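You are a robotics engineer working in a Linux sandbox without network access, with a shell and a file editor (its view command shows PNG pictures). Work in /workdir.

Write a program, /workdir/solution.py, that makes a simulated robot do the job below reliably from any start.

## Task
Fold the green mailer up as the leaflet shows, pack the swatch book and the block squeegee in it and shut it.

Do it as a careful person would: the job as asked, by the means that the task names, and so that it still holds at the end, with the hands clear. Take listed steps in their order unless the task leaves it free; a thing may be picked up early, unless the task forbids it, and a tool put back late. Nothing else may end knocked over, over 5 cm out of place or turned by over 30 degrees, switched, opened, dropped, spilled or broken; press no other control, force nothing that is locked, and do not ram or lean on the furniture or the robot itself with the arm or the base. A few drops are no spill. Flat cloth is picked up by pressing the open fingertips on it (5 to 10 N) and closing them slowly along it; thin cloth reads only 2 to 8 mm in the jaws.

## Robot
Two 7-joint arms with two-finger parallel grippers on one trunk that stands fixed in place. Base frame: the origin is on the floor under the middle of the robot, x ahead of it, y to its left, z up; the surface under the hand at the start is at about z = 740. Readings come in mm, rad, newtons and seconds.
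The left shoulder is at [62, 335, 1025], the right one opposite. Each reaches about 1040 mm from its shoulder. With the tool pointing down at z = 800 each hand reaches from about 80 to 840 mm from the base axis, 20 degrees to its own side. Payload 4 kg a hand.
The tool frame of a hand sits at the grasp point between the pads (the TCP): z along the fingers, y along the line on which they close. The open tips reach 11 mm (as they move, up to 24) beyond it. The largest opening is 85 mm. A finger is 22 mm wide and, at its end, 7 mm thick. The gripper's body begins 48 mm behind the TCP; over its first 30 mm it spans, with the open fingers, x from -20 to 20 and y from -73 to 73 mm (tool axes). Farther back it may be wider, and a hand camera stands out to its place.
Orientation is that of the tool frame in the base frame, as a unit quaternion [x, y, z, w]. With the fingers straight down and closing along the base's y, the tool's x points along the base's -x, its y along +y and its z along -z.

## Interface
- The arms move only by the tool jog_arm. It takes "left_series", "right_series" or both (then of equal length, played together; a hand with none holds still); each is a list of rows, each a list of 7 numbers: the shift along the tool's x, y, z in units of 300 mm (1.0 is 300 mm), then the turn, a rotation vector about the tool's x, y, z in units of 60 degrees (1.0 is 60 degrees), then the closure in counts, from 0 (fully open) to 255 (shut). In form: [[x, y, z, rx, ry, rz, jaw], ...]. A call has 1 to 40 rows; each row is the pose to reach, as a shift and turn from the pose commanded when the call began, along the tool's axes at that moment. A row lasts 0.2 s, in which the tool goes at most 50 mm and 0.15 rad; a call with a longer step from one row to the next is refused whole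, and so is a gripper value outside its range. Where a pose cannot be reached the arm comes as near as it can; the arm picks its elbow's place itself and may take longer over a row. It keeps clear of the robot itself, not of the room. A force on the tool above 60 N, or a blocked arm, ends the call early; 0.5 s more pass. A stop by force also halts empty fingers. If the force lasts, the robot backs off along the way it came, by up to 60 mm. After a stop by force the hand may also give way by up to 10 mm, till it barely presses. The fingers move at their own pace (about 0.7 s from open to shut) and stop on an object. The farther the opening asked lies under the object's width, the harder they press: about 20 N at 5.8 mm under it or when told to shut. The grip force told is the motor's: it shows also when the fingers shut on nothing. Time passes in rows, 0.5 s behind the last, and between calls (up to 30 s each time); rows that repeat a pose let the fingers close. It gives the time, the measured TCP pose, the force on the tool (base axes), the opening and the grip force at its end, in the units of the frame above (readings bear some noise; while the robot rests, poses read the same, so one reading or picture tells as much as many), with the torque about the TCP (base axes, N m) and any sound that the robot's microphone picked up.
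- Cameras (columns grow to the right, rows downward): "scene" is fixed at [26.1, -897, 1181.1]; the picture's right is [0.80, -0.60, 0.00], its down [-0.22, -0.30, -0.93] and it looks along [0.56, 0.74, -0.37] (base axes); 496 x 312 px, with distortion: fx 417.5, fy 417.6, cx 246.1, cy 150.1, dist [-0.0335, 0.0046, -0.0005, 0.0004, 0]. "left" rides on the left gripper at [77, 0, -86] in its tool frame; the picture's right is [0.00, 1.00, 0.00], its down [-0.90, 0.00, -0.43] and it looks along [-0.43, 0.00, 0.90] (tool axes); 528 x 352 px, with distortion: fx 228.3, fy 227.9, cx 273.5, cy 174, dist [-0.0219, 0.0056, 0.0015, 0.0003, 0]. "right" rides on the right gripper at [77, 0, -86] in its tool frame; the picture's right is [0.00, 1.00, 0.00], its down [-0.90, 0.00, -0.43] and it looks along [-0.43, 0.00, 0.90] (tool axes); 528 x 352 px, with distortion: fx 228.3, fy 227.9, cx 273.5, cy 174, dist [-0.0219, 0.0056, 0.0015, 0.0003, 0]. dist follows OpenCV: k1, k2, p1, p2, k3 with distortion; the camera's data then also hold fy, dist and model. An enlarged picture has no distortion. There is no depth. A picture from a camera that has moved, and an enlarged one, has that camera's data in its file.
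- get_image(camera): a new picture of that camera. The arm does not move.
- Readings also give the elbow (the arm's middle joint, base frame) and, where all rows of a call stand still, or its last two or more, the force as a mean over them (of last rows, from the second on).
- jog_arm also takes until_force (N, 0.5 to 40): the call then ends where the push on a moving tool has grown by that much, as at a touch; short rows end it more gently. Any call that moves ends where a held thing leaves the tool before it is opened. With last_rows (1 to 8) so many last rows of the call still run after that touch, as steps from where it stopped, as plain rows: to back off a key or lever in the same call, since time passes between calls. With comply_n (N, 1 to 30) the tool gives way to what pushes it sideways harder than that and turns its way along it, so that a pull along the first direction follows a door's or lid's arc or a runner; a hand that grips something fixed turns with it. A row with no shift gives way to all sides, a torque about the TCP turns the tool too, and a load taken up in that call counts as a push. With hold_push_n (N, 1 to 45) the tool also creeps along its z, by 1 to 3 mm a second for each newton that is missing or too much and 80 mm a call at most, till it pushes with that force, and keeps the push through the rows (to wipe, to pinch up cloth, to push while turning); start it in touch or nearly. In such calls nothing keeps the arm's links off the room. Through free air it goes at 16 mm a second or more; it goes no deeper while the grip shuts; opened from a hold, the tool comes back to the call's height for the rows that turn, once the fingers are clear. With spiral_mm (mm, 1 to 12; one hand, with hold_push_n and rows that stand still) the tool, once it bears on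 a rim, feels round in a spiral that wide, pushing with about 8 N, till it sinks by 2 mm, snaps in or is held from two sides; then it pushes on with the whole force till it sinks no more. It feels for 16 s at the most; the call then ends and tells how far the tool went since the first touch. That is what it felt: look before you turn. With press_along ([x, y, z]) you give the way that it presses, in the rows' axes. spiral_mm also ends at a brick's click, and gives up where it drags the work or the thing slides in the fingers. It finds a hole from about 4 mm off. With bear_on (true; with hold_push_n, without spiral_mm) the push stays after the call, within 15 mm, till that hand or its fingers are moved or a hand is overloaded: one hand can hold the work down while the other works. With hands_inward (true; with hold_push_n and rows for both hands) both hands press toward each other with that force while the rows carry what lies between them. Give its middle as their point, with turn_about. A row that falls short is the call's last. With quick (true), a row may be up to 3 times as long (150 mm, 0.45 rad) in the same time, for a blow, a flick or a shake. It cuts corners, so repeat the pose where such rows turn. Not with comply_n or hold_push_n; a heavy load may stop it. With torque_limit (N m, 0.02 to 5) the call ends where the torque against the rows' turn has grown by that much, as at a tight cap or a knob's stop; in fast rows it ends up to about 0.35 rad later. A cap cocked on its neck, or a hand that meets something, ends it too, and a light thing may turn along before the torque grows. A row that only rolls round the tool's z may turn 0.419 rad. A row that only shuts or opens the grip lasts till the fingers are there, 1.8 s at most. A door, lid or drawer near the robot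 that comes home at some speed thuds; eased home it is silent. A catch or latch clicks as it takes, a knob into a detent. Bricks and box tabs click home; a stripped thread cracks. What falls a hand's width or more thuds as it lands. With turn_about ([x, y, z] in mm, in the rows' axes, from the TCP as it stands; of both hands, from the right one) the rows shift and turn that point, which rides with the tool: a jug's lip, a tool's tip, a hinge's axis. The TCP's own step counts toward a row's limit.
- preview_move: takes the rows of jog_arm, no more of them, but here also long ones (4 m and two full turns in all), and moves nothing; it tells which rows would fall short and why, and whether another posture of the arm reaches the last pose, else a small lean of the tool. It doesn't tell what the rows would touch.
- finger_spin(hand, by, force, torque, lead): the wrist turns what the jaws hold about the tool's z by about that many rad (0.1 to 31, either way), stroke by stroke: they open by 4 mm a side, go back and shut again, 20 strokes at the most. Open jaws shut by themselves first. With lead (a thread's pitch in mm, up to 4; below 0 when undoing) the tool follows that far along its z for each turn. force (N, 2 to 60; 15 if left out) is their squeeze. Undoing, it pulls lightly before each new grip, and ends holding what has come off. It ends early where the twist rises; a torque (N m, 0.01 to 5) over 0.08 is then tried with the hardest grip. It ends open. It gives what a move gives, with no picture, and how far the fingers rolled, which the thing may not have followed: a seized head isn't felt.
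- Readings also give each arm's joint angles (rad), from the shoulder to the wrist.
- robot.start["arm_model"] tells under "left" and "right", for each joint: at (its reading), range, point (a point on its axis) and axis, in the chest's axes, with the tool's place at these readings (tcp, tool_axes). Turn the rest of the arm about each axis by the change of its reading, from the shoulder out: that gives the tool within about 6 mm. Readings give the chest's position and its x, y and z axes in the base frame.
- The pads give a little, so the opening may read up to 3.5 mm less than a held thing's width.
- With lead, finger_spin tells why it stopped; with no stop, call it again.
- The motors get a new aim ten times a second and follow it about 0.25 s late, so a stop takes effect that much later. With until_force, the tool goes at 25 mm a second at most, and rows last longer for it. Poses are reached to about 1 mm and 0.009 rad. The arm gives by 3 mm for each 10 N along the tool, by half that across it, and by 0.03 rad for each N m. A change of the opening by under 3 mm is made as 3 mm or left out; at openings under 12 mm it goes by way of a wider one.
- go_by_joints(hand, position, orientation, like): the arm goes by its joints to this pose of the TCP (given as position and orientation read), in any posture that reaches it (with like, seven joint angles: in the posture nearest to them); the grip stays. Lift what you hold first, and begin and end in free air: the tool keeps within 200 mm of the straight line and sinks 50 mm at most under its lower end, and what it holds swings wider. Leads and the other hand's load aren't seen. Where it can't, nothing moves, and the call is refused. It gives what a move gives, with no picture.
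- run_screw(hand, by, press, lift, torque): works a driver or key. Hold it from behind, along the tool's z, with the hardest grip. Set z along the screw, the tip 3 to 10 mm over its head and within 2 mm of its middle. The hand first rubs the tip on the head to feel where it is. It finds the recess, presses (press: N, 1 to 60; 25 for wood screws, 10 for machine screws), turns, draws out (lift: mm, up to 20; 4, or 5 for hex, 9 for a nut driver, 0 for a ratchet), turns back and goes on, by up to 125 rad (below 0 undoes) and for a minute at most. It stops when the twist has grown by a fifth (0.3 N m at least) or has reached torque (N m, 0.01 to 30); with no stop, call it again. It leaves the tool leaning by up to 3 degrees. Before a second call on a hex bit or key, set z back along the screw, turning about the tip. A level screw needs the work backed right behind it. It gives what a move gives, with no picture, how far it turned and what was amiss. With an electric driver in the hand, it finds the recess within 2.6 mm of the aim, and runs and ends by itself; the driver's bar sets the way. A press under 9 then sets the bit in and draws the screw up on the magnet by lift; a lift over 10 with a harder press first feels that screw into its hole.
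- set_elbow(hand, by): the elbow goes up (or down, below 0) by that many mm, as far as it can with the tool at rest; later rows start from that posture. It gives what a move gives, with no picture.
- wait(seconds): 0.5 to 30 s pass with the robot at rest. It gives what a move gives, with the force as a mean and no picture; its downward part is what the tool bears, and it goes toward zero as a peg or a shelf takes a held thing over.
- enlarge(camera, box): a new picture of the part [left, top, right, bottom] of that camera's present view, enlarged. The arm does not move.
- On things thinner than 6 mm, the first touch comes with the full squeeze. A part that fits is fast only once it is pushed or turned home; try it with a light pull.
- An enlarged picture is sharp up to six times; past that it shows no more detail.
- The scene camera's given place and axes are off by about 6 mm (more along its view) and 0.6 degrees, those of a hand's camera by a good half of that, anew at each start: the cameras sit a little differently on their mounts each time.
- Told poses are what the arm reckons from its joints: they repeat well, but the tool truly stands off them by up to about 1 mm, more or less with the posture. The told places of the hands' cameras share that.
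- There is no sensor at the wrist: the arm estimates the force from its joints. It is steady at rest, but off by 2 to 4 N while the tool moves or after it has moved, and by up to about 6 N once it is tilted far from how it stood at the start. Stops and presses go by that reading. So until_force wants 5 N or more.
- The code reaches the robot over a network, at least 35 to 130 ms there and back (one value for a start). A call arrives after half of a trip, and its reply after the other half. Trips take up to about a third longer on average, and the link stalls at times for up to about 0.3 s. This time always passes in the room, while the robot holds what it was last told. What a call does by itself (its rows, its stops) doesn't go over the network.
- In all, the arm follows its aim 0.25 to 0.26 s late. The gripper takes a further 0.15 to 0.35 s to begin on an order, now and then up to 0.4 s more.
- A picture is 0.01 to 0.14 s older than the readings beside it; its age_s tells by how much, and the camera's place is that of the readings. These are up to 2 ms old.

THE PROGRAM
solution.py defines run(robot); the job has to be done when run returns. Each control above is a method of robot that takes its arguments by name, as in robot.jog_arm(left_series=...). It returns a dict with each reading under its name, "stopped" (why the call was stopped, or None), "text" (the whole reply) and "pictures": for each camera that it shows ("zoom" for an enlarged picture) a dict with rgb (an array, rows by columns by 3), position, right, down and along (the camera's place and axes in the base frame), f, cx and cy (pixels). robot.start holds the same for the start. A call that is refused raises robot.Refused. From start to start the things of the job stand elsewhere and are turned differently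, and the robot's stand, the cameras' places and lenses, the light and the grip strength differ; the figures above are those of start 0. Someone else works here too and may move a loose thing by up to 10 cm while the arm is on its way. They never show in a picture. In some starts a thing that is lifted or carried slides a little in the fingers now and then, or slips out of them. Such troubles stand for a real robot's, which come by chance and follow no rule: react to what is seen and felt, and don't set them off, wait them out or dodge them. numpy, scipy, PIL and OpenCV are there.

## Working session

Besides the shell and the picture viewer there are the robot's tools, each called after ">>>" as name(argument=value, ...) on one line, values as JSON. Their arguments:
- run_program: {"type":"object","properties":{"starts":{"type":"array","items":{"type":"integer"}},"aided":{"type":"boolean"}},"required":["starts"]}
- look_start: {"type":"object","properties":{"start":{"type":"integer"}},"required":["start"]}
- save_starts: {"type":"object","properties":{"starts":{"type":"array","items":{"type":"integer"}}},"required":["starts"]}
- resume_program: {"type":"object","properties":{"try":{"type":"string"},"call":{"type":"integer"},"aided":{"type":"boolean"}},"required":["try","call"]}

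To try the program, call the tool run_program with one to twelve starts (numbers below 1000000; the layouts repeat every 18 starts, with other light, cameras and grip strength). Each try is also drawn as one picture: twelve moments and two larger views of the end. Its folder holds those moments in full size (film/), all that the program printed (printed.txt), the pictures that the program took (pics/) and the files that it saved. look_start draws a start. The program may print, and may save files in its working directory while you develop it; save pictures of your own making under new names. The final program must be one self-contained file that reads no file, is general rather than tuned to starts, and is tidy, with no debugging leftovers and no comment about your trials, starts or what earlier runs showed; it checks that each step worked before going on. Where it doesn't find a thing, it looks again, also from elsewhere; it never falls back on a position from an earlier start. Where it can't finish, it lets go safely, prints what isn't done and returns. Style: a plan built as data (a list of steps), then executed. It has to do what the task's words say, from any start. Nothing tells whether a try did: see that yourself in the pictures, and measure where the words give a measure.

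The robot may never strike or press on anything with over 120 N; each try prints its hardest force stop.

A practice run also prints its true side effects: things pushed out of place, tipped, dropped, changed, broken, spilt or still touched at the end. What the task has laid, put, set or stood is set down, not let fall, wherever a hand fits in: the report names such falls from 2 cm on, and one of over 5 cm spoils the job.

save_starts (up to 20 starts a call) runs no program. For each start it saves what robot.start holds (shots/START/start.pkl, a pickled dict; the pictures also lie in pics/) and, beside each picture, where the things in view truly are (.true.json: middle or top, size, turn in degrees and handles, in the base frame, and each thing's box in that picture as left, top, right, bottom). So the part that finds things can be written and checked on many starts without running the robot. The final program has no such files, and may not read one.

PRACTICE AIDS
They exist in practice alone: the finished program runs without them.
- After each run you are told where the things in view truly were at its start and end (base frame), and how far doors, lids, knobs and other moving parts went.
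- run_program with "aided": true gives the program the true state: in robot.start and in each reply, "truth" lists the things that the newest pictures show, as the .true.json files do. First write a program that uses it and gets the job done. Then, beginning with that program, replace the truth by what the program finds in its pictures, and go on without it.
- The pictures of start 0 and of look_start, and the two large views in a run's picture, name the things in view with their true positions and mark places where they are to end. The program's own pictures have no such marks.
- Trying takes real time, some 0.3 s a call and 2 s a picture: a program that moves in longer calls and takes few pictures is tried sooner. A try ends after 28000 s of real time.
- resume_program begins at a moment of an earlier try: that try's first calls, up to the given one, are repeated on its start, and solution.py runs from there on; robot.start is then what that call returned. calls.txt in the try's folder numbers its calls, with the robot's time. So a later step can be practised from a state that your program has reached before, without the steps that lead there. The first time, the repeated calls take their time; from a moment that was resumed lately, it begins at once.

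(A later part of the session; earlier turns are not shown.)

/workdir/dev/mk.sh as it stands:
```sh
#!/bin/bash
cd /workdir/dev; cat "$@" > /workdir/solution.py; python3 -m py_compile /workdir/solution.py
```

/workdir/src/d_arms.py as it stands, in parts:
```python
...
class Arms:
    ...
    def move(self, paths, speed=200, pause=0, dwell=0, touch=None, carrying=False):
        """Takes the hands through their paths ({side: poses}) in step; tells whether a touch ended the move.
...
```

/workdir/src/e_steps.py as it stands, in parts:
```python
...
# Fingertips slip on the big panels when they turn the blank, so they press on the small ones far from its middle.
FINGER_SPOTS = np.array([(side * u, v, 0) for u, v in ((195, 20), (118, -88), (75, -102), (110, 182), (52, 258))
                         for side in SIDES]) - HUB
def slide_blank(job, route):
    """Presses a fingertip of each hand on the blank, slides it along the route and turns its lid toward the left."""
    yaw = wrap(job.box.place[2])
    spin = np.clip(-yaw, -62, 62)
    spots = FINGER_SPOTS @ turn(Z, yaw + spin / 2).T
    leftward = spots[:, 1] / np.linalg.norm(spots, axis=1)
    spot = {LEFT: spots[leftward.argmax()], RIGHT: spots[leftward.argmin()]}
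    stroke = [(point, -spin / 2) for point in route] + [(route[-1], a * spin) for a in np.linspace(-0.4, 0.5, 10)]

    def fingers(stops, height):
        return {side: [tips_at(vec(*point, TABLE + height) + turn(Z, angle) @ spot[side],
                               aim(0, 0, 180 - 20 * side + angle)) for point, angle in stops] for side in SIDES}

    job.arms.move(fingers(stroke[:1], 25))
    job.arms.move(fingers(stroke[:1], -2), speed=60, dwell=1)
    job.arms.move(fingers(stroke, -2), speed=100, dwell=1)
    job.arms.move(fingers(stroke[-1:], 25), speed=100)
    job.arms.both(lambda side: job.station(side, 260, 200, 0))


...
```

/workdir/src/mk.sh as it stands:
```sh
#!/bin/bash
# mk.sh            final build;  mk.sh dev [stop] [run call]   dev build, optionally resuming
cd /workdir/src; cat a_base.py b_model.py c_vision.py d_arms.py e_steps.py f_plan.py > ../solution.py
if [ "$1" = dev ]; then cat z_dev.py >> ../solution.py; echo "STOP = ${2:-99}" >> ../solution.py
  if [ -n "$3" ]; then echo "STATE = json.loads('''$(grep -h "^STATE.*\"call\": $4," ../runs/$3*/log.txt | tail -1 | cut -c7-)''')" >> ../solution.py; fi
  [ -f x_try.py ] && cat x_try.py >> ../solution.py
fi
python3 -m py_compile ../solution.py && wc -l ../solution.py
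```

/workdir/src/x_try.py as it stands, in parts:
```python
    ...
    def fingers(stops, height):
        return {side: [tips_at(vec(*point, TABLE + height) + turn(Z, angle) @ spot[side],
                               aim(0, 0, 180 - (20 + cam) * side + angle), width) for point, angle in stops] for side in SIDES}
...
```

```bash
cd /workdir; echo ----; cat runs/046_start9/printed.txt; sed -n 20,32p runs/046_start9/log.txt; ls runs/046_start9 runs/046_start9/pics | head -40
```

```text
----
5 slid  [521.0, -46.0] -2.0 
8 turned  [500.0, -39.0] -41.0 
  == -50 -2 40 0.0 0 gain -38.0 hub [14.5 -5. ] [array([-3. ,  2.2, 10.4]), array([-1.4, -0.9, 10.7])] [array([-4.8,  1.5,  9.8]), array([ 4.1, -0.3, 10.2])]
12 slid  [492.0, -36.0] -41.0 
15 turned  [519.0, -45.0] 0.0 
  == 50 -2 40 0.0 0 gain 41.0 hub [4. 0.] [array([-3. ,  1.7,  7.7]), array([-3.2,  0. , 12.9])] [array([0.3, 1.7, 3.5]), array([-2. , -1.3, 10.8])]
19 slid  [519.0, -45.0] 0.0 
22 turned  [483.0, -38.0] -38.0 
  == -50 -6 100 0.0 0 gain -38.0 hub [-4.3 -2.5] [array([-2.4,  3.2, 16.7]), array([-4.9, -2.2, 16.9])] [array([-6.7,  4.2, 14.5]), array([ 8.1, -1.4, 17.3])]
26 slid  [485.0, -38.0] -39.0 
    27 trial stopped in row 4 (right hand): the force on the tool passed its limit at 60
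[31] 191s 0 test F24 [483. -38. -38.] e[-5.  0. -6.] nNone m[0] 
t: stopped in row 4 (right hand): the force on the tool passed its limit at 60 N (the readings are from after the stop); the commanded pose is now the measured one
35 slid  [481.0, -35.0] -33.0 
38 turned  [464.0, -5.0] -71.0 
  == -50 -2 40 0.0 0 gain -68.0 hub [-8.5  9.7] [array([-0.1,  0.3,  5.3]), array([-2.7, -1.3, 10. ])] [array([-5.1,  0.9,  5.2]), array([ 4.2, -1.6,  9.5])]
42 slid  [471.0, -11.0] -72.0 
45 turned  [492.0, -41.0] -29.0 
  == 50 -2 40 0.0 0 gain 42.0 hub [-1.2 -1.6] [array([-4.6,  1.3,  8.3]), array([-0.4, -1.3, 12.5])] [array([4.4, 1.3, 7.4]), array([-5.1, -0.5, 10.8])]
49 slid  [492.0, -41.0] -29.0 
52 turned  [479.0, -14.0] -74.0 
  == -50 -6 100 0.0 0 gain -45.0 hub [ 7.3 -1.6] [array([-4.5,  1.4, 17.8]), array([-3.3, -2. , 16.9])] [array([-7.3,  5.7, 14.9]), array([ 6.6, -5.6, 20.3])]
56 slid  [478.0, -14.0] -74.0 
59 turned  [498.0, -38.0] -32.0 
  == 50 -6 100 0.0 0 gain 42.0 hub [6.8 0.2] [array([-4.6,  2.5, 14.9]), array([-2.1, -1.6, 21.1])] [array([ 6.2,  2.7, 14.4]), array([-7.7, -1.7, 17.3])]
63 slid  [498.0, -38.0] -32.0 
66 turned  [477.0, -11.0] -78.0 
  == -50 -6 40 0.0 0 gain -46.0 hub [ 6.  -1.6] [array([-4. ,  3. , 16.6]), array([-3.8, -1.1, 16.4])] [array([-5.9,  3. , 12.4]), array([ 7.4, -2.1, 17.8])]
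70 slid  [477.0, -11.0] -78.0 
73 turned  [496.0, -37.0] -34.0 
  == 50 -6 40 0.0 0 gain 44.0 hub [6.2 0.3] [array([-6.2,  3.1, 14.7]), array([-3.3, -0.3, 21.2])] [array([ 6.2,  1.8, 14.1]), array([-9. , -3.8, 18.2])]
77 slid  [495.0, -37.0] -34.0 
80 turned  [478.0, -12.0] -78.0 
  == -50 -3 60 0.0 70 gain -44.0 hub [ 7.  -2.6] [array([-3.7,  1.2, 12.1]), array([-3.7,  0.2, 10.5])] [array([-2.2,  3.1,  9.1]), array([ 2.8, -4.1, 12.8])]
84 slid  [475.0, -10.0] -78.0 
87 turned  [493.0, -36.0] -35.0 
  == 50 -3 60 0.0 70 gain 43.0 hub [3.8 0.9] [array([-2. ,  1.1,  7.7]), array([-1.7, -0.2, 14.9])] [array([4.9, 0.7, 9.6]), array([-6.2,  0.6, 12.7])]
[87] 265s 0 test F22 [493. -36. -35.] e[0. 0. 0.] nNone m[0] 
DONE
28 jaws t=184.0 l [580.2 208.8 767. ] F[0.  1.  1.3] w0.0 q[0.0, 0.89, -0.39, 1.53, 0.42, 0.79, 2.52] | r [ 508.1 -162.2  767.2] F[-1.6 -0.9  2.9] w20.0 q[0.13, 0.8, -0.35, 1.73, 0.4, 0.68, 1.81]
29 let_go t=186.6 l [580.2 208.8 767. ] F[0.  0.9 1.2] w0.0 q[0.0, 0.89, -0.39, 1.53, 0.42, 0.79, 2.52] | r [ 506.7 -222.4  947.2] F[-0.6  1.7 -1.1] w20.0 q[-0.1, 0.5, -0.5, 1.6, 0.26, 1.1, 2.05]
30 jaws t=188.3 l [580.3 208.8 767.2] F[0.5 0.4 0.6] w20.0 q[0.0, 0.89, -0.39, 1.53, 0.42, 0.8, 2.52] | r [ 507.1 -222.2  946.9] F[-0.7  1.4 -1.6] w20.0 q[-0.1, 0.5, -0.5, 1.6, 0.26, 1.1, 2.05]
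31 let_go t=190.9 l [578.9 268.4 946.9] F[-1.2  0.8 -0.1] w20.0 q[-0.18, 0.63, -0.51, 1.38, 0.32, 1.19, 2.72] | r [ 507.  -222.2  946.9] F[-0.8  0.3 -0.1] w20.0 q[-0.1, 0.5, -0.5, 1.6, 0.26, 1.1, 2.05]
STATE {"step": 0, "call": 31, "ok": false, "place": [483.0, -38.0, -38.0], "angles": {}, "middle": 475.0, "places": {}, "mounts": {"1": [0.0, 0.0, 0.0, 0.0, 0.0, 0.0], "-1": [0.0, 0.0, 0.0, 0.0, 0.0, 0.0]}}
32 trial t=193.1 l [428.6 140.9 788.7] F[0.2 0.5 0.5] w0.0 q[0.31, 0.65, -0.23, 1.95, 0.26, 0.57, 1.64] | r [ 596.9 -151.6  788.6] F[ 0.1 -0.7  1. ] w0.0 q[0.03, 0.95, -0.56, 1.37, 0.55, 0.97, 2.52]
33 trial t=194.4 l [428.7 140.9 764. ] F[-0.1  0.3  5.3] w0.0 q[0.33, 0.7, -0.21, 1.96, 0.28, 0.5, 1.62] | r [ 597.8 -151.9  766.8] F[-2.7 -1.3 10. ] w0.0 q[0.05, 0.98, -0.52, 1.38, 0.56, 0.93, 2.51]
34 trial t=195.8 l [415.  141.8 764. ] F[1.7 0.6 4.5] w0.0 q[0.34, 0.68, -0.2, 2.01, 0.28, 0.47, 1.6] | r [ 585.4 -150.4  766.9] F[4.  0.6 5.2] w0.0 q[0.05, 0.96, -0.52, 1.44, 0.56, 0.89, 2.48]
36 trial t=200.7 l [559.  171.2 763.7] F[-5.1  0.9  5.2] w0.0 q[0.03, 0.91, -0.48, 1.55, 0.52, 0.82, 2.51] | r [ 446.3 -148.8  766.8] F[ 4.2 -1.6  9.5] w0.0 q[0.26, 0.72, -0.27, 1.92, 0.35, 0.54, 1.59]
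37 trial t=201.7 l [559.  170.5 788.6] F[-1.6  1.1  0.1] w0.0 q[0.02, 0.87, -0.5, 1.54, 0.5, 0.87, 2.52] | r [ 443.  -148.7  789.2] F[-0.2 -0.2 -1.6] w0.0 q[0.23, 0.67, -0.3, 1.92, 0.34, 0.6, 1.61]
39 trial t=202.8 l [601.1 158.  788.6] F[-0.8  1.  -0.8] w0.0 q[0.04, 0.94, -0.51, 1.36, 0.49, 0.97, 2.57] | r [ 418.9 -145.7  787.9] F[ 0.8  0.9 -0.5] w0.0 q[0.28, 0.64, -0.27, 1.98, 0.32, 0.56, 1.59]
40 trial t=204.2 l [601.  158.8 766.6] F[-4.6  1.3  8.3] w0.0 q[0.05, 0.98, -0.49, 1.37, 0.51, 0.93, 2.56] | r [ 419.6 -145.6  766.5] F[-0.4 -1.3 12.5] w0.0 q[0.3, 0.69, -0.25, 2.0, 0.34, 0.49, 1.56]
41 trial t=205.6 l [609.8 150.6 766.5] F[-3.9  4.7  7.1] w0.0 q[0.07, 1.0, -0.49, 1.32, 0.51, 0.95, 2.56] | r [ 426.6 -152.2  766.6] F[-3.   5.  12.7] w0.0 q[0.26, 0.69, -0.26, 1.98, 0.34, 0.5, 1.59]
runs/046_start9:
calls.txt
film
film.png
log.txt
pics
printed.txt
solution.py

runs/046_start9/pics:
105_left.json
105_left.png
110_scene.json
110_scene.png
111_zoom.json
111_zoom.png
114_zoom.json
114_zoom.png
119_zoom.json
119_zoom.png
123_zoom.json
123_zoom.png
127_zoom.json
127_zoom.png
130_zoom.json
130_zoom.png
135_zoom.json
135_zoom.png
145_zoom.json
145_zoom.png
149_zoom.json
149_zoom.png
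153_zoom.json
153_zoom.png
156_zoom.json
156_zoom.png
161_zoom.json
161_zoom.png
164_zoom.json
164_zoom.png
```

```bash
cd /workdir; sed -n 14,21p runs/046_start9/log.txt; sed -n 95,125p runs/046_start9/calls.txt | cut -c1-400
```

```text
20 trial t=176.1 l [643.3 178.  766.7] F[-6.7  4.2 14.5] w0.0 q[0.05, 1.03, -0.43, 1.21, 0.45, 1.0, 2.69] | r [ 457.4 -151.7  766.8] F[ 8.1 -1.4 17.3] w0.0 q[0.24, 0.72, -0.27, 1.9, 0.36, 0.55, 1.61]
21 trial t=177.0 l [643.  177.2 788.3] F[-0.9  0.5 -1.8] w0.0 q[0.04, 1.0, -0.45, 1.19, 0.44, 1.05, 2.7] | r [ 451.4 -151.5  789.1] F[-0.4  3.1  0. ] w0.0 q[0.21, 0.68, -0.31, 1.89, 0.34, 0.62, 1.63]
23 trial t=178.1 l [599.1 198.  788.4] F[ 0.8  1.  -0.3] w0.0 q[0.0, 0.9, -0.43, 1.41, 0.42, 0.92, 2.68] | r [ 479.7 -164.   788.5] F[0.6 0.8 0.8] w0.0 q[0.16, 0.72, -0.32, 1.81, 0.34, 0.67, 1.69]
24 trial t=179.5 l [599.2 196.4 766.6] F[-6.2  2.3 17.4] w0.0 q[0.01, 0.94, -0.42, 1.42, 0.44, 0.88, 2.67] | r [ 480.  -163.7  766.4] F[-5.9 -1.6 20.3] w0.0 q[0.18, 0.76, -0.3, 1.83, 0.36, 0.61, 1.66]
25 trial t=180.7 l [602.5 197.2 766.5] F[-8.8  0.  15.8] w0.0 q[0.01, 0.95, -0.42, 1.4, 0.44, 0.89, 2.68] | r [ 482.5 -162.5  766.5] F[-7.5 -3.9 22.1] w0.0 q[0.18, 0.76, -0.3, 1.81, 0.36, 0.62, 1.67]
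27 trial t=182.0 l [579.7 209.  767. ] F[-0.4  1.   1.2] w0.0 q[0.0, 0.89, -0.39, 1.53, 0.42, 0.8, 2.52] | r [ 507.8 -161.9  767.1] F[-1.7 -0.6  1.7] w0.0 q[0.13, 0.8, -0.35, 1.73, 0.4, 0.68, 1.81]
28 jaws t=184.0 l [580.2 208.8 767. ] F[0.  1.  1.3] w0.0 q[0.0, 0.89, -0.39, 1.53, 0.42, 0.79, 2.52] | r [ 508.1 -162.2  767.2] F[-1.6 -0.9  2.9] w20.0 q[0.13, 0.8, -0.35, 1.73, 0.4, 0.68, 1.81]
29 let_go t=186.6 l [580.2 208.8 767. ] F[0.  0.9 1.2] w0.0 q[0.0, 0.89, -0.39, 1.53, 0.42, 0.79, 2.52] | r [ 506.7 -222.4  947.2] F[-0.6  1.7 -1.1] w20.0 q[-0.1, 0.5, -0.5, 1.6, 0.26, 1.1, 2.05]
95 168.5 s jog_arm
96 169.5 s jog_arm
97 169.6 s enlarge
98 170.5 s jog_arm
99 171.9 s jog_arm
100 173.1 s jog_arm
101 173.2 s enlarge
102 176.1 s jog_arm
103 177.0 s jog_arm
104 177.1 s enlarge
105 178.1 s jog_arm
106 179.5 s jog_arm
107 180.7 s jog_arm
108 180.8 s enlarge
109 182.0 s jog_arm
110 184.0 s jog_arm
111 186.6 s jog_arm
112 188.3 s jog_arm
113 190.9 s jog_arm
114 193.1 s jog_arm
115 194.4 s jog_arm
116 195.8 s jog_arm
117 195.9 s enlarge
118 200.7 s jog_arm
119 201.7 s jog_arm
120 201.8 s enlarge
121 202.8 s jog_arm
122 204.2 s jog_arm
123 205.6 s jog_arm
124 205.7 s enlarge
125 210.5 s jog_arm
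```

View /workdir/runs/046_start9/film.png

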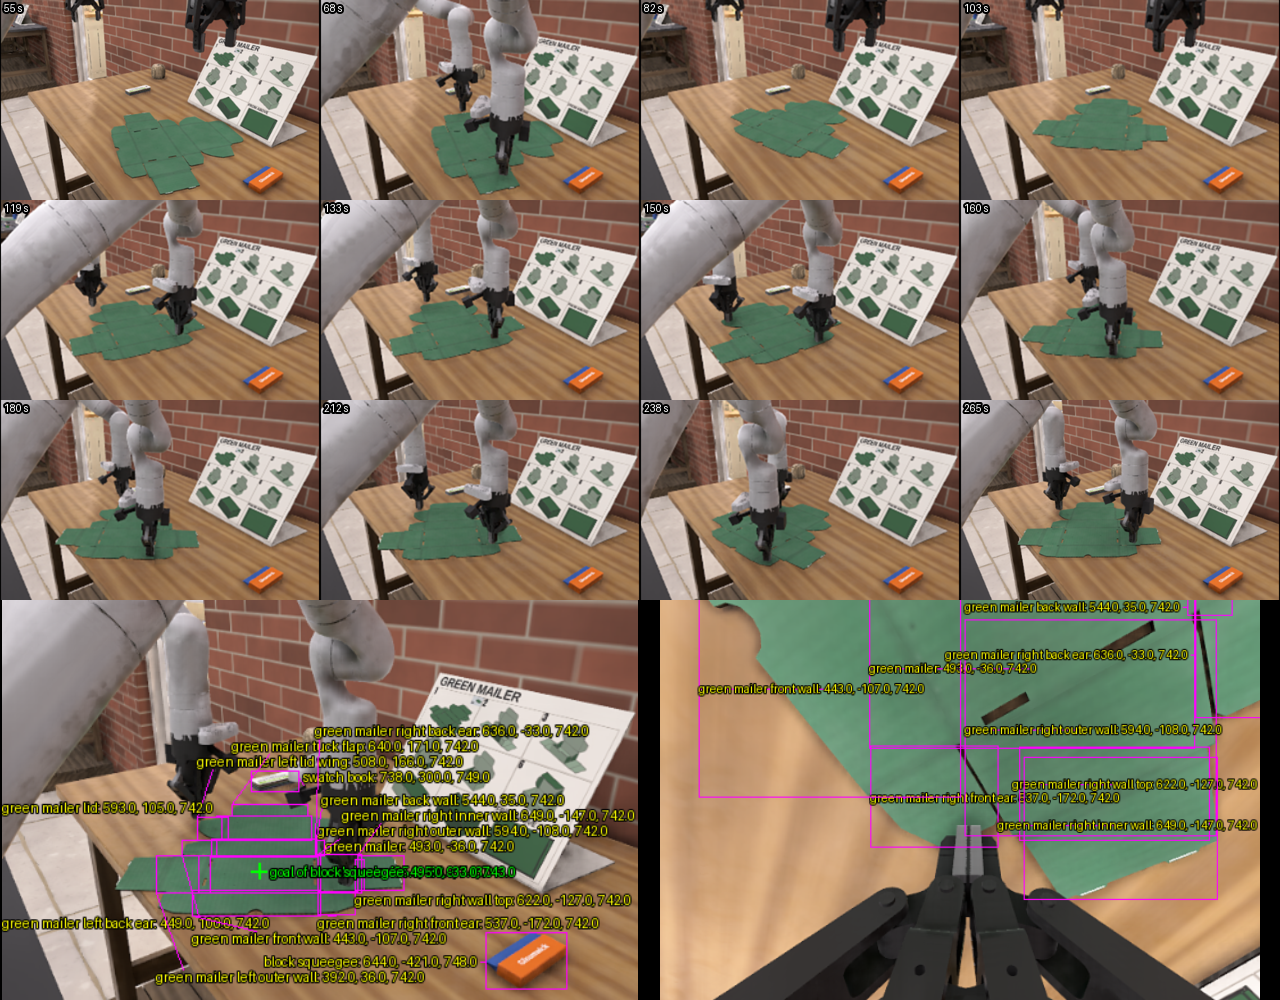

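```bash
cd /workdir/src; mv x_try.py ../dev/x_slide.py; python3 - <<'E'
s=open('e_steps.py').read()
s=s.replace("((195, 20), (118, -88), (75, -102), (110, 182), (52, 258))","((190, 10), (115, -84), (58, -90), (106, 178), (45, 252))")
s=s.replace("""    stroke = [(point, -spin / 2) for point in route] + [(route[-1], a * spin) for a in np.linspace(-0.4, 0.5, 10)]
""","""    shares = np.linspace(-0.56, 0.56, 11)  # more than the whole turn, as the blank lags behind the fingers
    stroke = [(point, shares[0] * spin) for point in route] + [(route[-1], share * spin) for share in shares[1:]]
""")
s=s.replace("""fingers(stroke[:1], -2), speed=60, dwell=1)
    job.arms.move(fingers(stroke, -2), speed=100, dwell=1)""","""fingers(stroke[:1], -5), speed=60, dwell=1)
    job.arms.move(fingers(stroke, -5), speed=60, dwell=1)""")
open('e_steps.py','w').write(s)
E
./mk.sh dev
```

```text
1264 ../solution.py
```

>>> run_program(starts=[9,0,4], aided=true)

```text
start 9: the program ran to its end; ended at 612 s after 326 calls; force stops 0; side effects: none; picture: runs/047_start9/film.png
truly, at the start (base frame, mm): green mailer middle [527.0, -115.0, 741.0], turned -109.0 degrees; swatch book middle [651.0, 229.0, 749.0], turned -71.0 degrees; green mailer inside top [531.0, -116.0, 743.0], turned -109.0 degrees; block squeegee middle [637.0, -317.0, 748.0], turned -63.0 degrees; green mailer left inner wall middle [589.0, 66.0, 741.0], turned to 0.0 degrees (shut 90.0, open 0.0); green mailer left wall top middle [578.0, 35.0, 741.0], turned to 0.0 degrees (shut 90.0, open 0.0); green mailer left front ear middle [483.0, 22.0, 741.0], turned to -0.0 degrees (shut 90.0, open 0.0); green mailer left outer wall middle [567.0, 3.0, 741.0], turned to -0.0 degrees (shut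 90.0, open 0.0); green mailer right inner wall middle [466.0, -296.0, 741.0], turned to 0.0 degrees (shut 90.0, open 0.0); green mailer right wall top middle [477.0, -264.0, 741.0], turned to 0.0 degrees (shut 90.0, open 0.0); green mailer right outer wall middle [487.0, -232.0, 741.0], turned to -0.0 degrees (shut 90.0, open 0.0); green mailer right front ear middle [409.0, -196.0, 741.0], turned to -0.0 degrees (shut 90.0, open 0.0); green mailer left back ear middle [646.0, -34.0, 741.0], turned to 0.0 degrees (shut 90.0, open 0.0); green mailer right back ear middle [572.0, -251.0, 741.0], turned to 0.0 degrees (shut 90.0, open 0.0); green mailer front wall middle [445.0, -87.0, 741.0], turned to 0.0 degrees (shut 90.0, open 0.0); green mailer right lid wing middle [658.0, -269.0, 741.0], turned to 0.0 degrees (shut 90.0, open 0.0)
truly, at the end (base frame, mm): green mailer left wall top middle [474.0, 90.0, 802.0], turned to 92.2 degrees (shut 90.0, open 0.0); green mailer right wall top middle [467.0, -91.0, 802.0], turned to 92.6 degrees (shut 90.0, open 0.0); green mailer left outer wall middle [474.0, 93.0, 772.0], turned to 89.6 degrees (shut 90.0, open 0.0); green mailer left inner wall middle [474.0, 86.0, 772.0], turned to 87.1 degrees (shut 90.0, open 0.0); green mailer left lid wing middle [475.0, 80.0, 778.0], turned to 94.8 degrees (shut 90.0, open 0.0); green mailer right outer wall middle [467.0, -94.0, 772.0], turned to 89.6 degrees (shut 90.0, open 0.0); green mailer right inner wall middle [467.0, -87.0, 772.0], turned to 86.7 degrees (shut 90.0, open 0.0); green mailer right lid wing middle [468.0, -78.0, 778.0], turned to 102.4 degrees (shut 90.0, open 0.0); green mailer lid middle [471.0, -1.0, 800.0], turned to 91.4 degrees (shut 90.0, open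 0.0); green mailer front wall middle [414.0, 2.0, 772.0], turned to 89.4 degrees (shut 90.0, open 0.0); green mailer back wall middle [527.0, -3.0, 772.0], turned to 91.0 degrees (shut 90.0, open 0.0)
truly, parts that move: green mailer left inner wall turns from 90 (shut) to 0 (open) degrees: 0 at the start, 0 to 109.2 on the way, 87.1 at the end; green mailer left wall top turns from 90 (shut) to 0 (open) degrees: 0 at the start, -0.3 to 99 on the way, 92.2 at the end; green mailer left front ear turns from 90 (shut) to 0 (open) degrees: -0 at the start, -70.1 to 172 on the way, 89.5 at the end; green mailer left outer wall turns from 90 (shut) to 0 (open) degrees: -0 at the start, -2.9 to 90.4 on the way, 89.6 at the end; green mailer right inner wall turns from 90 (shut) to 0 (open) degrees: 0 at the start, 0 to 109.7 on the way, 86.7 at the end; green mailer right wall top turns from 90 (shut) to 0 (open) degrees: 0 at the start, -0.3 to 98.1 on the way, 92.6 at the end; green mailer right outer wall turns from 90 (shut) to 0 (open) degrees: -0 at the start, -0 to 90.4 on the way, 89.6 at the end; green mailer right front ear turns from 90 (shut) to 0 (open) degrees: -0 at the start, -70.1 to 172 on the way, 89.5 at the end
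[2] 8s 0 take_posture F2 
    15 set_down stopped in row 1 (left hand): the force on the tool changed by as much as w
[79] 146s 1 lay_out F20 [529.2 -41.   -1.7] e[ 0.2  2.  -0.7] n187 m[0.037, 0.034, 0.041] [[569, -127, -109], [575, -123, -106], [601, 20, -60], [560, 18, -17], [531, 4, -2]]
[91] 164s 2 calibrate F4 [529.4 -42.3  -1.5] e[ 0.4  0.7 -0.5] n1170 m[0.011]  [ 1.4  2.6  1.4 -0.1  0.   0.1] [ 1.   3.9 10.1 -0.5 -0.3 -0.3]
[107] 197s 3 raise_front_wall F22 [529.5 -41.5  -1.2] e[-0.5  1.5 -0.2] n366 m[0.011]  fw=93/90 rfe=-37/-35 lfe=-38/-35
[132] 257s 4 raise_back_wall F31 [530.4 -42.5  -1.8] e[-0.6  1.5  0.2] n282 m[0.012]  fw=93/80 bw=93/94 l=-0/-1 f=3/3 rbe=-39/-36 lbe=-39/-36
[140] 273s 5 turn_to_front F3 [474.5  -1.8 -89.9] e[-0.5  0.2  0.1] n279 m[0.02] 
[161] 305s 6 fold_ears F4 [473.7  -1.4 -89.7] e[-0.3  0.6  0.3] n280 m[0.02]  lfe=89/92 lbe=90/91
[182] 338s 7 fold_ears F7 [471.5  -1.7 -90.1] e[-0.5  0.3 -0.1] n279 m[0.015]  rfe=89/92 rbe=90/92
    189 roll_side_wall stopped in row 40 (right hand): the held thing left the tool; the commanded
    195 roll_side_wall  heard: click, click
[202] 378s 8 roll_side_wall F19 [469.6  -1.9 -90.5] e[-0.4  1.1  0.5] n284 m[0.02]  row=91/90 rwt=90/93 riw=90/86
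    215 roll_side_wall  heard: click, click
[222] 418s 9 roll_side_wall F22 [469.9  -2.6 -90.5] e[-0.1  1.4  0.5] n289 m[0.022]  low=89/90 lwt=89/93 liw=90/86
[235] 442s 10 open_lid F4 [470.1  -2.4 -90.7] e[0.1 0.6 0.3] n270 m[0.034]  bw=88/89 l=-34/-36
[259] 482s 11 pack F4 [469.3  -2.5 -90.9] e[0.3 0.5 0.1] n322 m[0.027] 
[275] 511s 12 pack F3 [469.3  -2.2 -90.8] e[0.3 0.8 0.2] n353 m[0.041] 
[287] 542s 13 fold_flap F7 [470.9   1.3 -91.1] e[ 0.9  1.3 -0.1] n322 m[0.053]  l=-12/-18 f=62/67
[312] 580s 14 fold_wings F6 [468.7   0.5 -91.8] e[-0.3  0.5  0.2] n299 m[0.047]  fw=102/89 l=-14/-18 rw=100/103 lw=93/95
    317 shut_lid stopped in row 24 (left hand): the held thing left the tool; the commanded 
[326] 612s 15 shut_lid F20 [470.9   0.1 -92.2] e[-0.1  1.1 -0.2] n354 m[0.015]  l=89/91 f=88/88
DONE

start 0: the program ran to its end; ended at 599 s after 314 calls; force stops 0; side effects: none; picture: runs/047_start0/film.png
truly, at the start (base frame, mm): green mailer middle [499.0, -228.0, 741.0], turned -9.0 degrees; swatch book middle [506.0, 265.0, 749.0], turned -53.0 degrees; green mailer inside top [499.0, -224.0, 743.0], turned -9.0 degrees; block squeegee middle [504.0, -495.0, 748.0], turned -44.0 degrees; green mailer tuck flap middle [538.0, 23.0, 741.0], turned to -0.0 degrees (shut 90.0, open 0.0); green mailer left lid wing middle [422.0, -41.0, 741.0], turned to 0.0 degrees (shut 90.0, open 0.0); green mailer lid middle [525.0, -57.0, 741.0], turned to -0.0 degrees (shut 90.0, open 0.0); green mailer front wall middle [486.0, -314.0, 741.0], turned to 0.0 degrees (shut 90.0, open 0.0); green mailer left back ear middle [398.0, -126.0, 741.0], turned to 0.0 degrees (shut 90.0, open 0.0); green mailer right front ear middle [599.0, -330.0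, 741.0], turned to -0.0 degrees (shut 90.0, open 0.0); green mailer back wall middle [512.0, -142.0, 741.0], turned to -0.0 degrees (shut 90.0, open 0.0); green mailer right lid wing middle [629.0, -73.0, 741.0], turned to 0.0 degrees (shut 90.0, open 0.0); green mailer left front ear middle [372.0, -295.0, 741.0], turned to -0.0 degrees (shut 90.0, open 0.0); green mailer right outer wall middle [621.0, -247.0, 741.0], turned to -0.0 degrees (shut 90.0, open 0.0); green mailer right wall top middle [655.0, -252.0, 741.0], turned to 0.0 degrees (shut 90.0, open 0.0); green mailer right back ear middle [626.0, -161.0, 741.0], turned to 0.0 degrees (shut 90.0, open 0.0)
truly, at the end (base frame, mm): green mailer middle [452.0, 39.0, 741.0], turned -115.0 degrees; swatch book middle [440.0, 53.0, 752.0], turned -120.0 degrees; green mailer inside top [456.0, 37.0, 743.0], turned -115.0 degrees; block squeegee middle [443.0, 50.0, 769.0], turned -119.0 degrees; green mailer right lid wing middle [475.0, -86.0, 856.0], turned to 1.0 degrees (shut 90.0, open 0.0); green mailer left lid wing middle [562.0, 104.0, 856.0], turned to 1.3 degrees (shut 90.0, open 0.0); green mailer left wall top middle [490.0, 121.0, 802.0], turned to 92.8 degrees (shut 90.0, open 0.0); green mailer left outer wall middle [492.0, 124.0, 772.0], turned to 89.6 degrees (shut 90.0, open 0.0); green mailer left inner wall middle [489.0, 118.0, 772.0], turned to 86.5 degrees (shut 90.0, open 0.0); green mailer tuck flap middle [515.0, 10.0, 925.0], turned to 66.6 degrees (shut 90.0, open 0.0); green mailer right wall top middle [415.0, -43.0, 802.0], turned to 92.6 degrees (shut 90.0, open 0.0); green mailer lid middle [519.0, 9.0, 855.0], turned to -17.7 degrees (shut 90.0, open 0.0); green mailer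 front wall middle [401.0, 63.0, 772.0], turned to 89.5 degrees (shut 90.0, open 0.0); green mailer right outer wall middle [413.0, -46.0, 772.0], turned to 89.6 degrees (shut 90.0, open 0.0); green mailer right inner wall middle [416.0, -39.0, 772.0], turned to 86.7 degrees (shut 90.0, open 0.0); green mailer back wall middle [504.0, 15.0, 772.0], turned to 90.1 degrees (shut 90.0, open 0.0)
truly, parts that move: green mailer tuck flap turns from 90 (shut) to 0 (open) degrees: -0 at the start, -21.4 to 126.2 on the way, 66.6 at the end; green mailer left lid wing turns from 90 (shut) to 0 (open) degrees: 0 at the start, -0.7 to 14.3 on the way, 1.3 at the end; green mailer lid turns from 90 (shut) to 0 (open) degrees: -0 at the start, -72.6 to 5.9 on the way, -17.7 at the end; green mailer front wall turns from 90 (shut) to 0 (open) degrees: 0 at the start, 0 to 156.9 on the way, 89.5 at the end; green mailer left back ear turns from 90 (shut) to 0 (open) degrees: 0 at the start, -76.3 to 172 on the way, 89.5 at the end; green mailer right front ear turns from 90 (shut) to 0 (open) degrees: -0 at the start, -64 to 172 on the way, 89.5 at the end; green mailer back wall turns from 90 (shut) to 0 (open) degrees: -0 at the start, -0.1 to 162 on the way, 90.1 at the end; green mailer right lid wing turns from 90 (shut) to 0 (open) degrees: 0 at the start, 0 to 14.8 on the way, 1 at the end
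[2] 16s 0 take_posture F1 
[46] 88s 1 lay_out F23 [478.5 -53.6  -0.7] e[-2.5  1.4  0.3] n214 m[0.013, 0.018, 0.017] [[505, -181, -9], [505, -180, -9], [492, -39, -5], [479, -9, -1]]
[58] 106s 2 calibrate F5 [479.  -54.8  -1.4] e[-2.   0.2 -0.4] n1156 m[0.011]  [-0.4  3.5  0.1 -0.2  0.2 -0.5] [-2.5 -0.1 -1.6  0.2  0.2 -0.5]
[73] 137s 3 raise_front_wall F30 [479.8 -55.1  -1.1] e[-1.2  0.9 -0.1] n347 m[0.012]  fw=89/86 rfe=-32/-30 lfe=-32/-30
[98] 197s 4 raise_back_wall F37 [479.6 -55.5  -1.5] e[-1.4  0.5 -0.5] n230 m[0.024]  fw=92/79 bw=94/95 l=0/-1 f=-4/3 rbe=-43/-38 lbe=-41/-38
[106] 213s 5 turn_to_front F4 [476.7   0.9 -90.2] e[-1.3 -0.1 -0.2] n243 m[0.04] 
[127] 246s 6 fold_ears F6 [478.4  -0.4 -90.4] e[-0.6 -0.4 -0.4] n251 m[0.03]  lfe=89/92 lbe=89/91
[148] 279s 7 fold_ears F4 [476.6  -0.2 -90.5] e[-1.4 -0.2 -0.5] n269 m[0.019]  rfe=89/91 rbe=89/91
[178] 334s 8 roll_side_wall F25 [475.3  -1.4 -90.6] e[-0.7 -0.4  0.4] n247 m[0.023]  row=51/51 rwt=79/57 riw=89/48
roll the right side wall in: the tabs were not heard to click
    187 roll_side_wall  heard: click, click
[195] 371s 8 roll_side_wall F25 [473.7   0.2 -90.7] e[-0.3  1.2  0.3] n270 m[0.019]  row=91/90 rwt=90/93 riw=90/86
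    208 roll_side_wall  heard: click, click
[215] 411s 9 roll_side_wall F26 [475.7  -1.4 -90.5] e[-0.3  0.6  0.5] n316 m[0.014]  low=90/90 lwt=90/93 liw=90/86
[228] 434s 10 open_lid F5 [477.6  -1.5 -90.8] e[-0.4  0.5 -0.8] n335 m[0.029]  bw=88/89 l=-35/-36
[244] 464s 11 pack F6 [477.4  -1.2 -90.7] e[-0.6  0.8 -0.7] n326 m[0.029] 
    252 set_down stopped in row 1 (right hand): the force on the tool changed by as much as 
[260] 492s 12 pack F5 [477.3  -1.5 -90.7] e[-0.7  0.5 -0.7] n330 m[0.045] 
[272] 524s 13 fold_flap F4 [478.8   1.3 -90.9] e[-0.2  0.3  0.1] n312 m[0.06]  l=-13/-18 f=61/67
[284] 546s 14 fold_wings F6 [467.8  13.4 -99.1] e[-0.2  0.4 -0.1] n284 m[0.153, 0.058]  fw=107/89 l=-15/-18 rw=-1/1 lw=-0/2
fold the wings: the right hand does not feel two layers of card
[296] 570s 14 fold_wings F5 [ 461.    25.2 -106. ] e[ 3.  -0.8  1. ] n259 m[0.111, 0.066]  fw=105/90 l=-18/-18 rw=3/1 lw=-3/1
fold the wings: the right hand does not feel two layers of card
[314] 598s 14 fold_wings F5 [ 454.4   37.8 -114. ] e[ 2.4 -1.2  1. ] n614 m[0.124, 0.1, 0.081]  fw=109/90 l=-23/-18 rw=1/1 lw=-7/1
fold the wings: the right hand does not feel two layers of card
Gave up: it failed 3 times. at fold the wings

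start 4: the program ran to its end; ended at 178 s after 108 calls; force stops 0; side effects: none; picture: runs/047_start4/film.png
truly, at the start (base frame, mm): green mailer middle [478.0, 57.0, 741.0], turned 167.0 degrees; swatch book middle [557.0, 363.0, 749.0], turned -108.0 degrees; green mailer inside top [477.0, 53.0, 743.0], turned 167.0 degrees; block squeegee middle [390.0, -337.0, 748.0], turned -116.0 degrees; green mailer lid middle [440.0, -112.0, 741.0], turned to -0.0 degrees (shut 90.0, open 0.0); green mailer tuck flap middle [422.0, -191.0, 741.0], turned to -0.0 degrees (shut 90.0, open 0.0); green mailer right front ear middle [384.0, 165.0, 741.0], turned to -0.0 degrees (shut 90.0, open 0.0); green mailer front wall middle [497.0, 141.0, 741.0], turned to 0.0 degrees (shut 90.0, open 0.0); green mailer left lid wing middle [542.0, -135.0, 741.0], turned to 0.0 degrees (shut 90.0, open 0.0); green mailer back wall middle [459.0, -28.0, 741.0], turned to -0.0 degrees (shut 90.0, open 0.0); green mailer right lid wing middle [338.0, -90.0, 741.0], turned to 0.0 degrees (shut 90.0, open 0.0); green mailer left back ear middle [571.0, -52.0, 741.0], turned to 0.0 degrees (shut 90.0, open 0.0); green mailer right back ear middle [347.0, -2.0, 741.0], turned to 0.0 degrees (shut 90.0, open 0.0); green mailer left front ear middle [608.0, 115.0, 741.0], turned to -0.0 degrees (shut 90.0, open 0.0); green mailer right outer wall middle [357.0, 84.0, 741.0], turned to -0.0 degrees (shut 90.0, open 0.0); green mailer right wall top middle [324.0, 91.0, 741.0], turned to -0.0 degrees (shut 90.0, open 0.0)
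truly, at the end (base frame, mm): green mailer middle [478.0, 57.0, 741.0], turned 167.0 degrees; swatch book middle [560.0, 385.0, 749.0], turned 180.0 degrees; green mailer inside top [477.0, 53.0, 743.0], turned 167.0 degrees; block squeegee middle [468.0, -363.0, 748.0], turned -111.0 degrees; green mailer tuck flap middle [422.0, -191.0, 741.0], turned to -0.0 degrees (shut 90.0, open 0.0); green mailer front wall middle [497.0, 141.0, 741.0], turned to 0.0 degrees (shut 90.0, open 0.0); green mailer right front ear middle [384.0, 165.0, 741.0], turned to -0.0 degrees (shut 90.0, open 0.0); green mailer left lid wing middle [542.0, -135.0, 741.0], turned to 0.0 degrees (shut 90.0, open 0.0); green mailer lid middle [440.0, -112.0, 741.0], turned to -0.0 degrees (shut 90.0, open 0.0); green mailer left front ear middle [608.0, 115.0, 741.0], turned to -0.0 degrees (shut 90.0, open 0.0); green mailer right outer wall middle [357.0, 84.0, 741.0], turned to -0.0 degrees (shut 90.0, open 0.0); green mailer right wall top middle [324.0, 91.0, 741.0], turned to -0.0 degrees (shut 90.0, open 0.0); green mailer right inner wall middle [291.0, 98.0, 741.0], turned to 0.0 degrees (shut 90.0, open 0.0); green mailer left outer wall middle [599.0, 30.0, 741.0], turned to -0.0 degrees (shut 90.0, open 0.0); green mailer right lid wing middle [338.0, -90.0, 741.0], turned to 0.0 degrees (shut 90.0, open 0.0); green mailer back wall middle [459.0, -28.0, 741.0], turned to -0.0 degrees (shut 90.0, open 0.0)
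truly, parts that move: green mailer lid turns from 90 (shut) to 0 (open) degrees: -0 at the start, -0 to -0 on the way, -0 at the end; green mailer tuck flap turns from 90 (shut) to 0 (open) degrees: -0 at the start, -0 to -0 on the way, -0 at the end; green mailer right front ear turns from 90 (shut) to 0 (open) degrees: -0 at the start, -0 to -0 on the way, -0 at the end; green mailer front wall turns from 90 (shut) to 0 (open) degrees: 0 at the start, 0 to 0 on the way, 0 at the end; green mailer left lid wing turns from 90 (shut) to 0 (open) degrees: 0 at the start, 0 to 0 on the way, 0 at the end; green mailer back wall turns from 90 (shut) to 0 (open) degrees: -0 at the start, -0 to -0 on the way, -0 at the end; green mailer right lid wing turns from 90 (shut) to 0 (open) degrees: 0 at the start, 0 to 0 on the way, 0 at the end; green mailer left back ear turns from 90 (shut) to 0 (open) degrees: 0 at the start, 0 to 0 on the way, 0 at the end
[2] 8s 0 take_posture F2 
[44] 76s 1 lay_out F15 [475.1  58.6 167.4] e[-2.9  1.6  0.4] n208 m[0.018] [[465, 15, 167]]
lay the blank out: the block squeegee could not be taken
[76] 128s 1 lay_out F12 [475.4  58.3 167.4] e[-2.6  1.3  0.4] n199 m[0.018] [[466, 14, 167]]
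lay the blank out: the block squeegee could not be taken
[108] 178s 1 lay_out F12 [475.3  58.3 167.4] e[-2.7  1.3  0.4] n195 m[0.019] [[465, 14, 167]]
lay the blank out: the block squeegee could not be taken
Gave up: it failed 3 times. at lay the blank out
```

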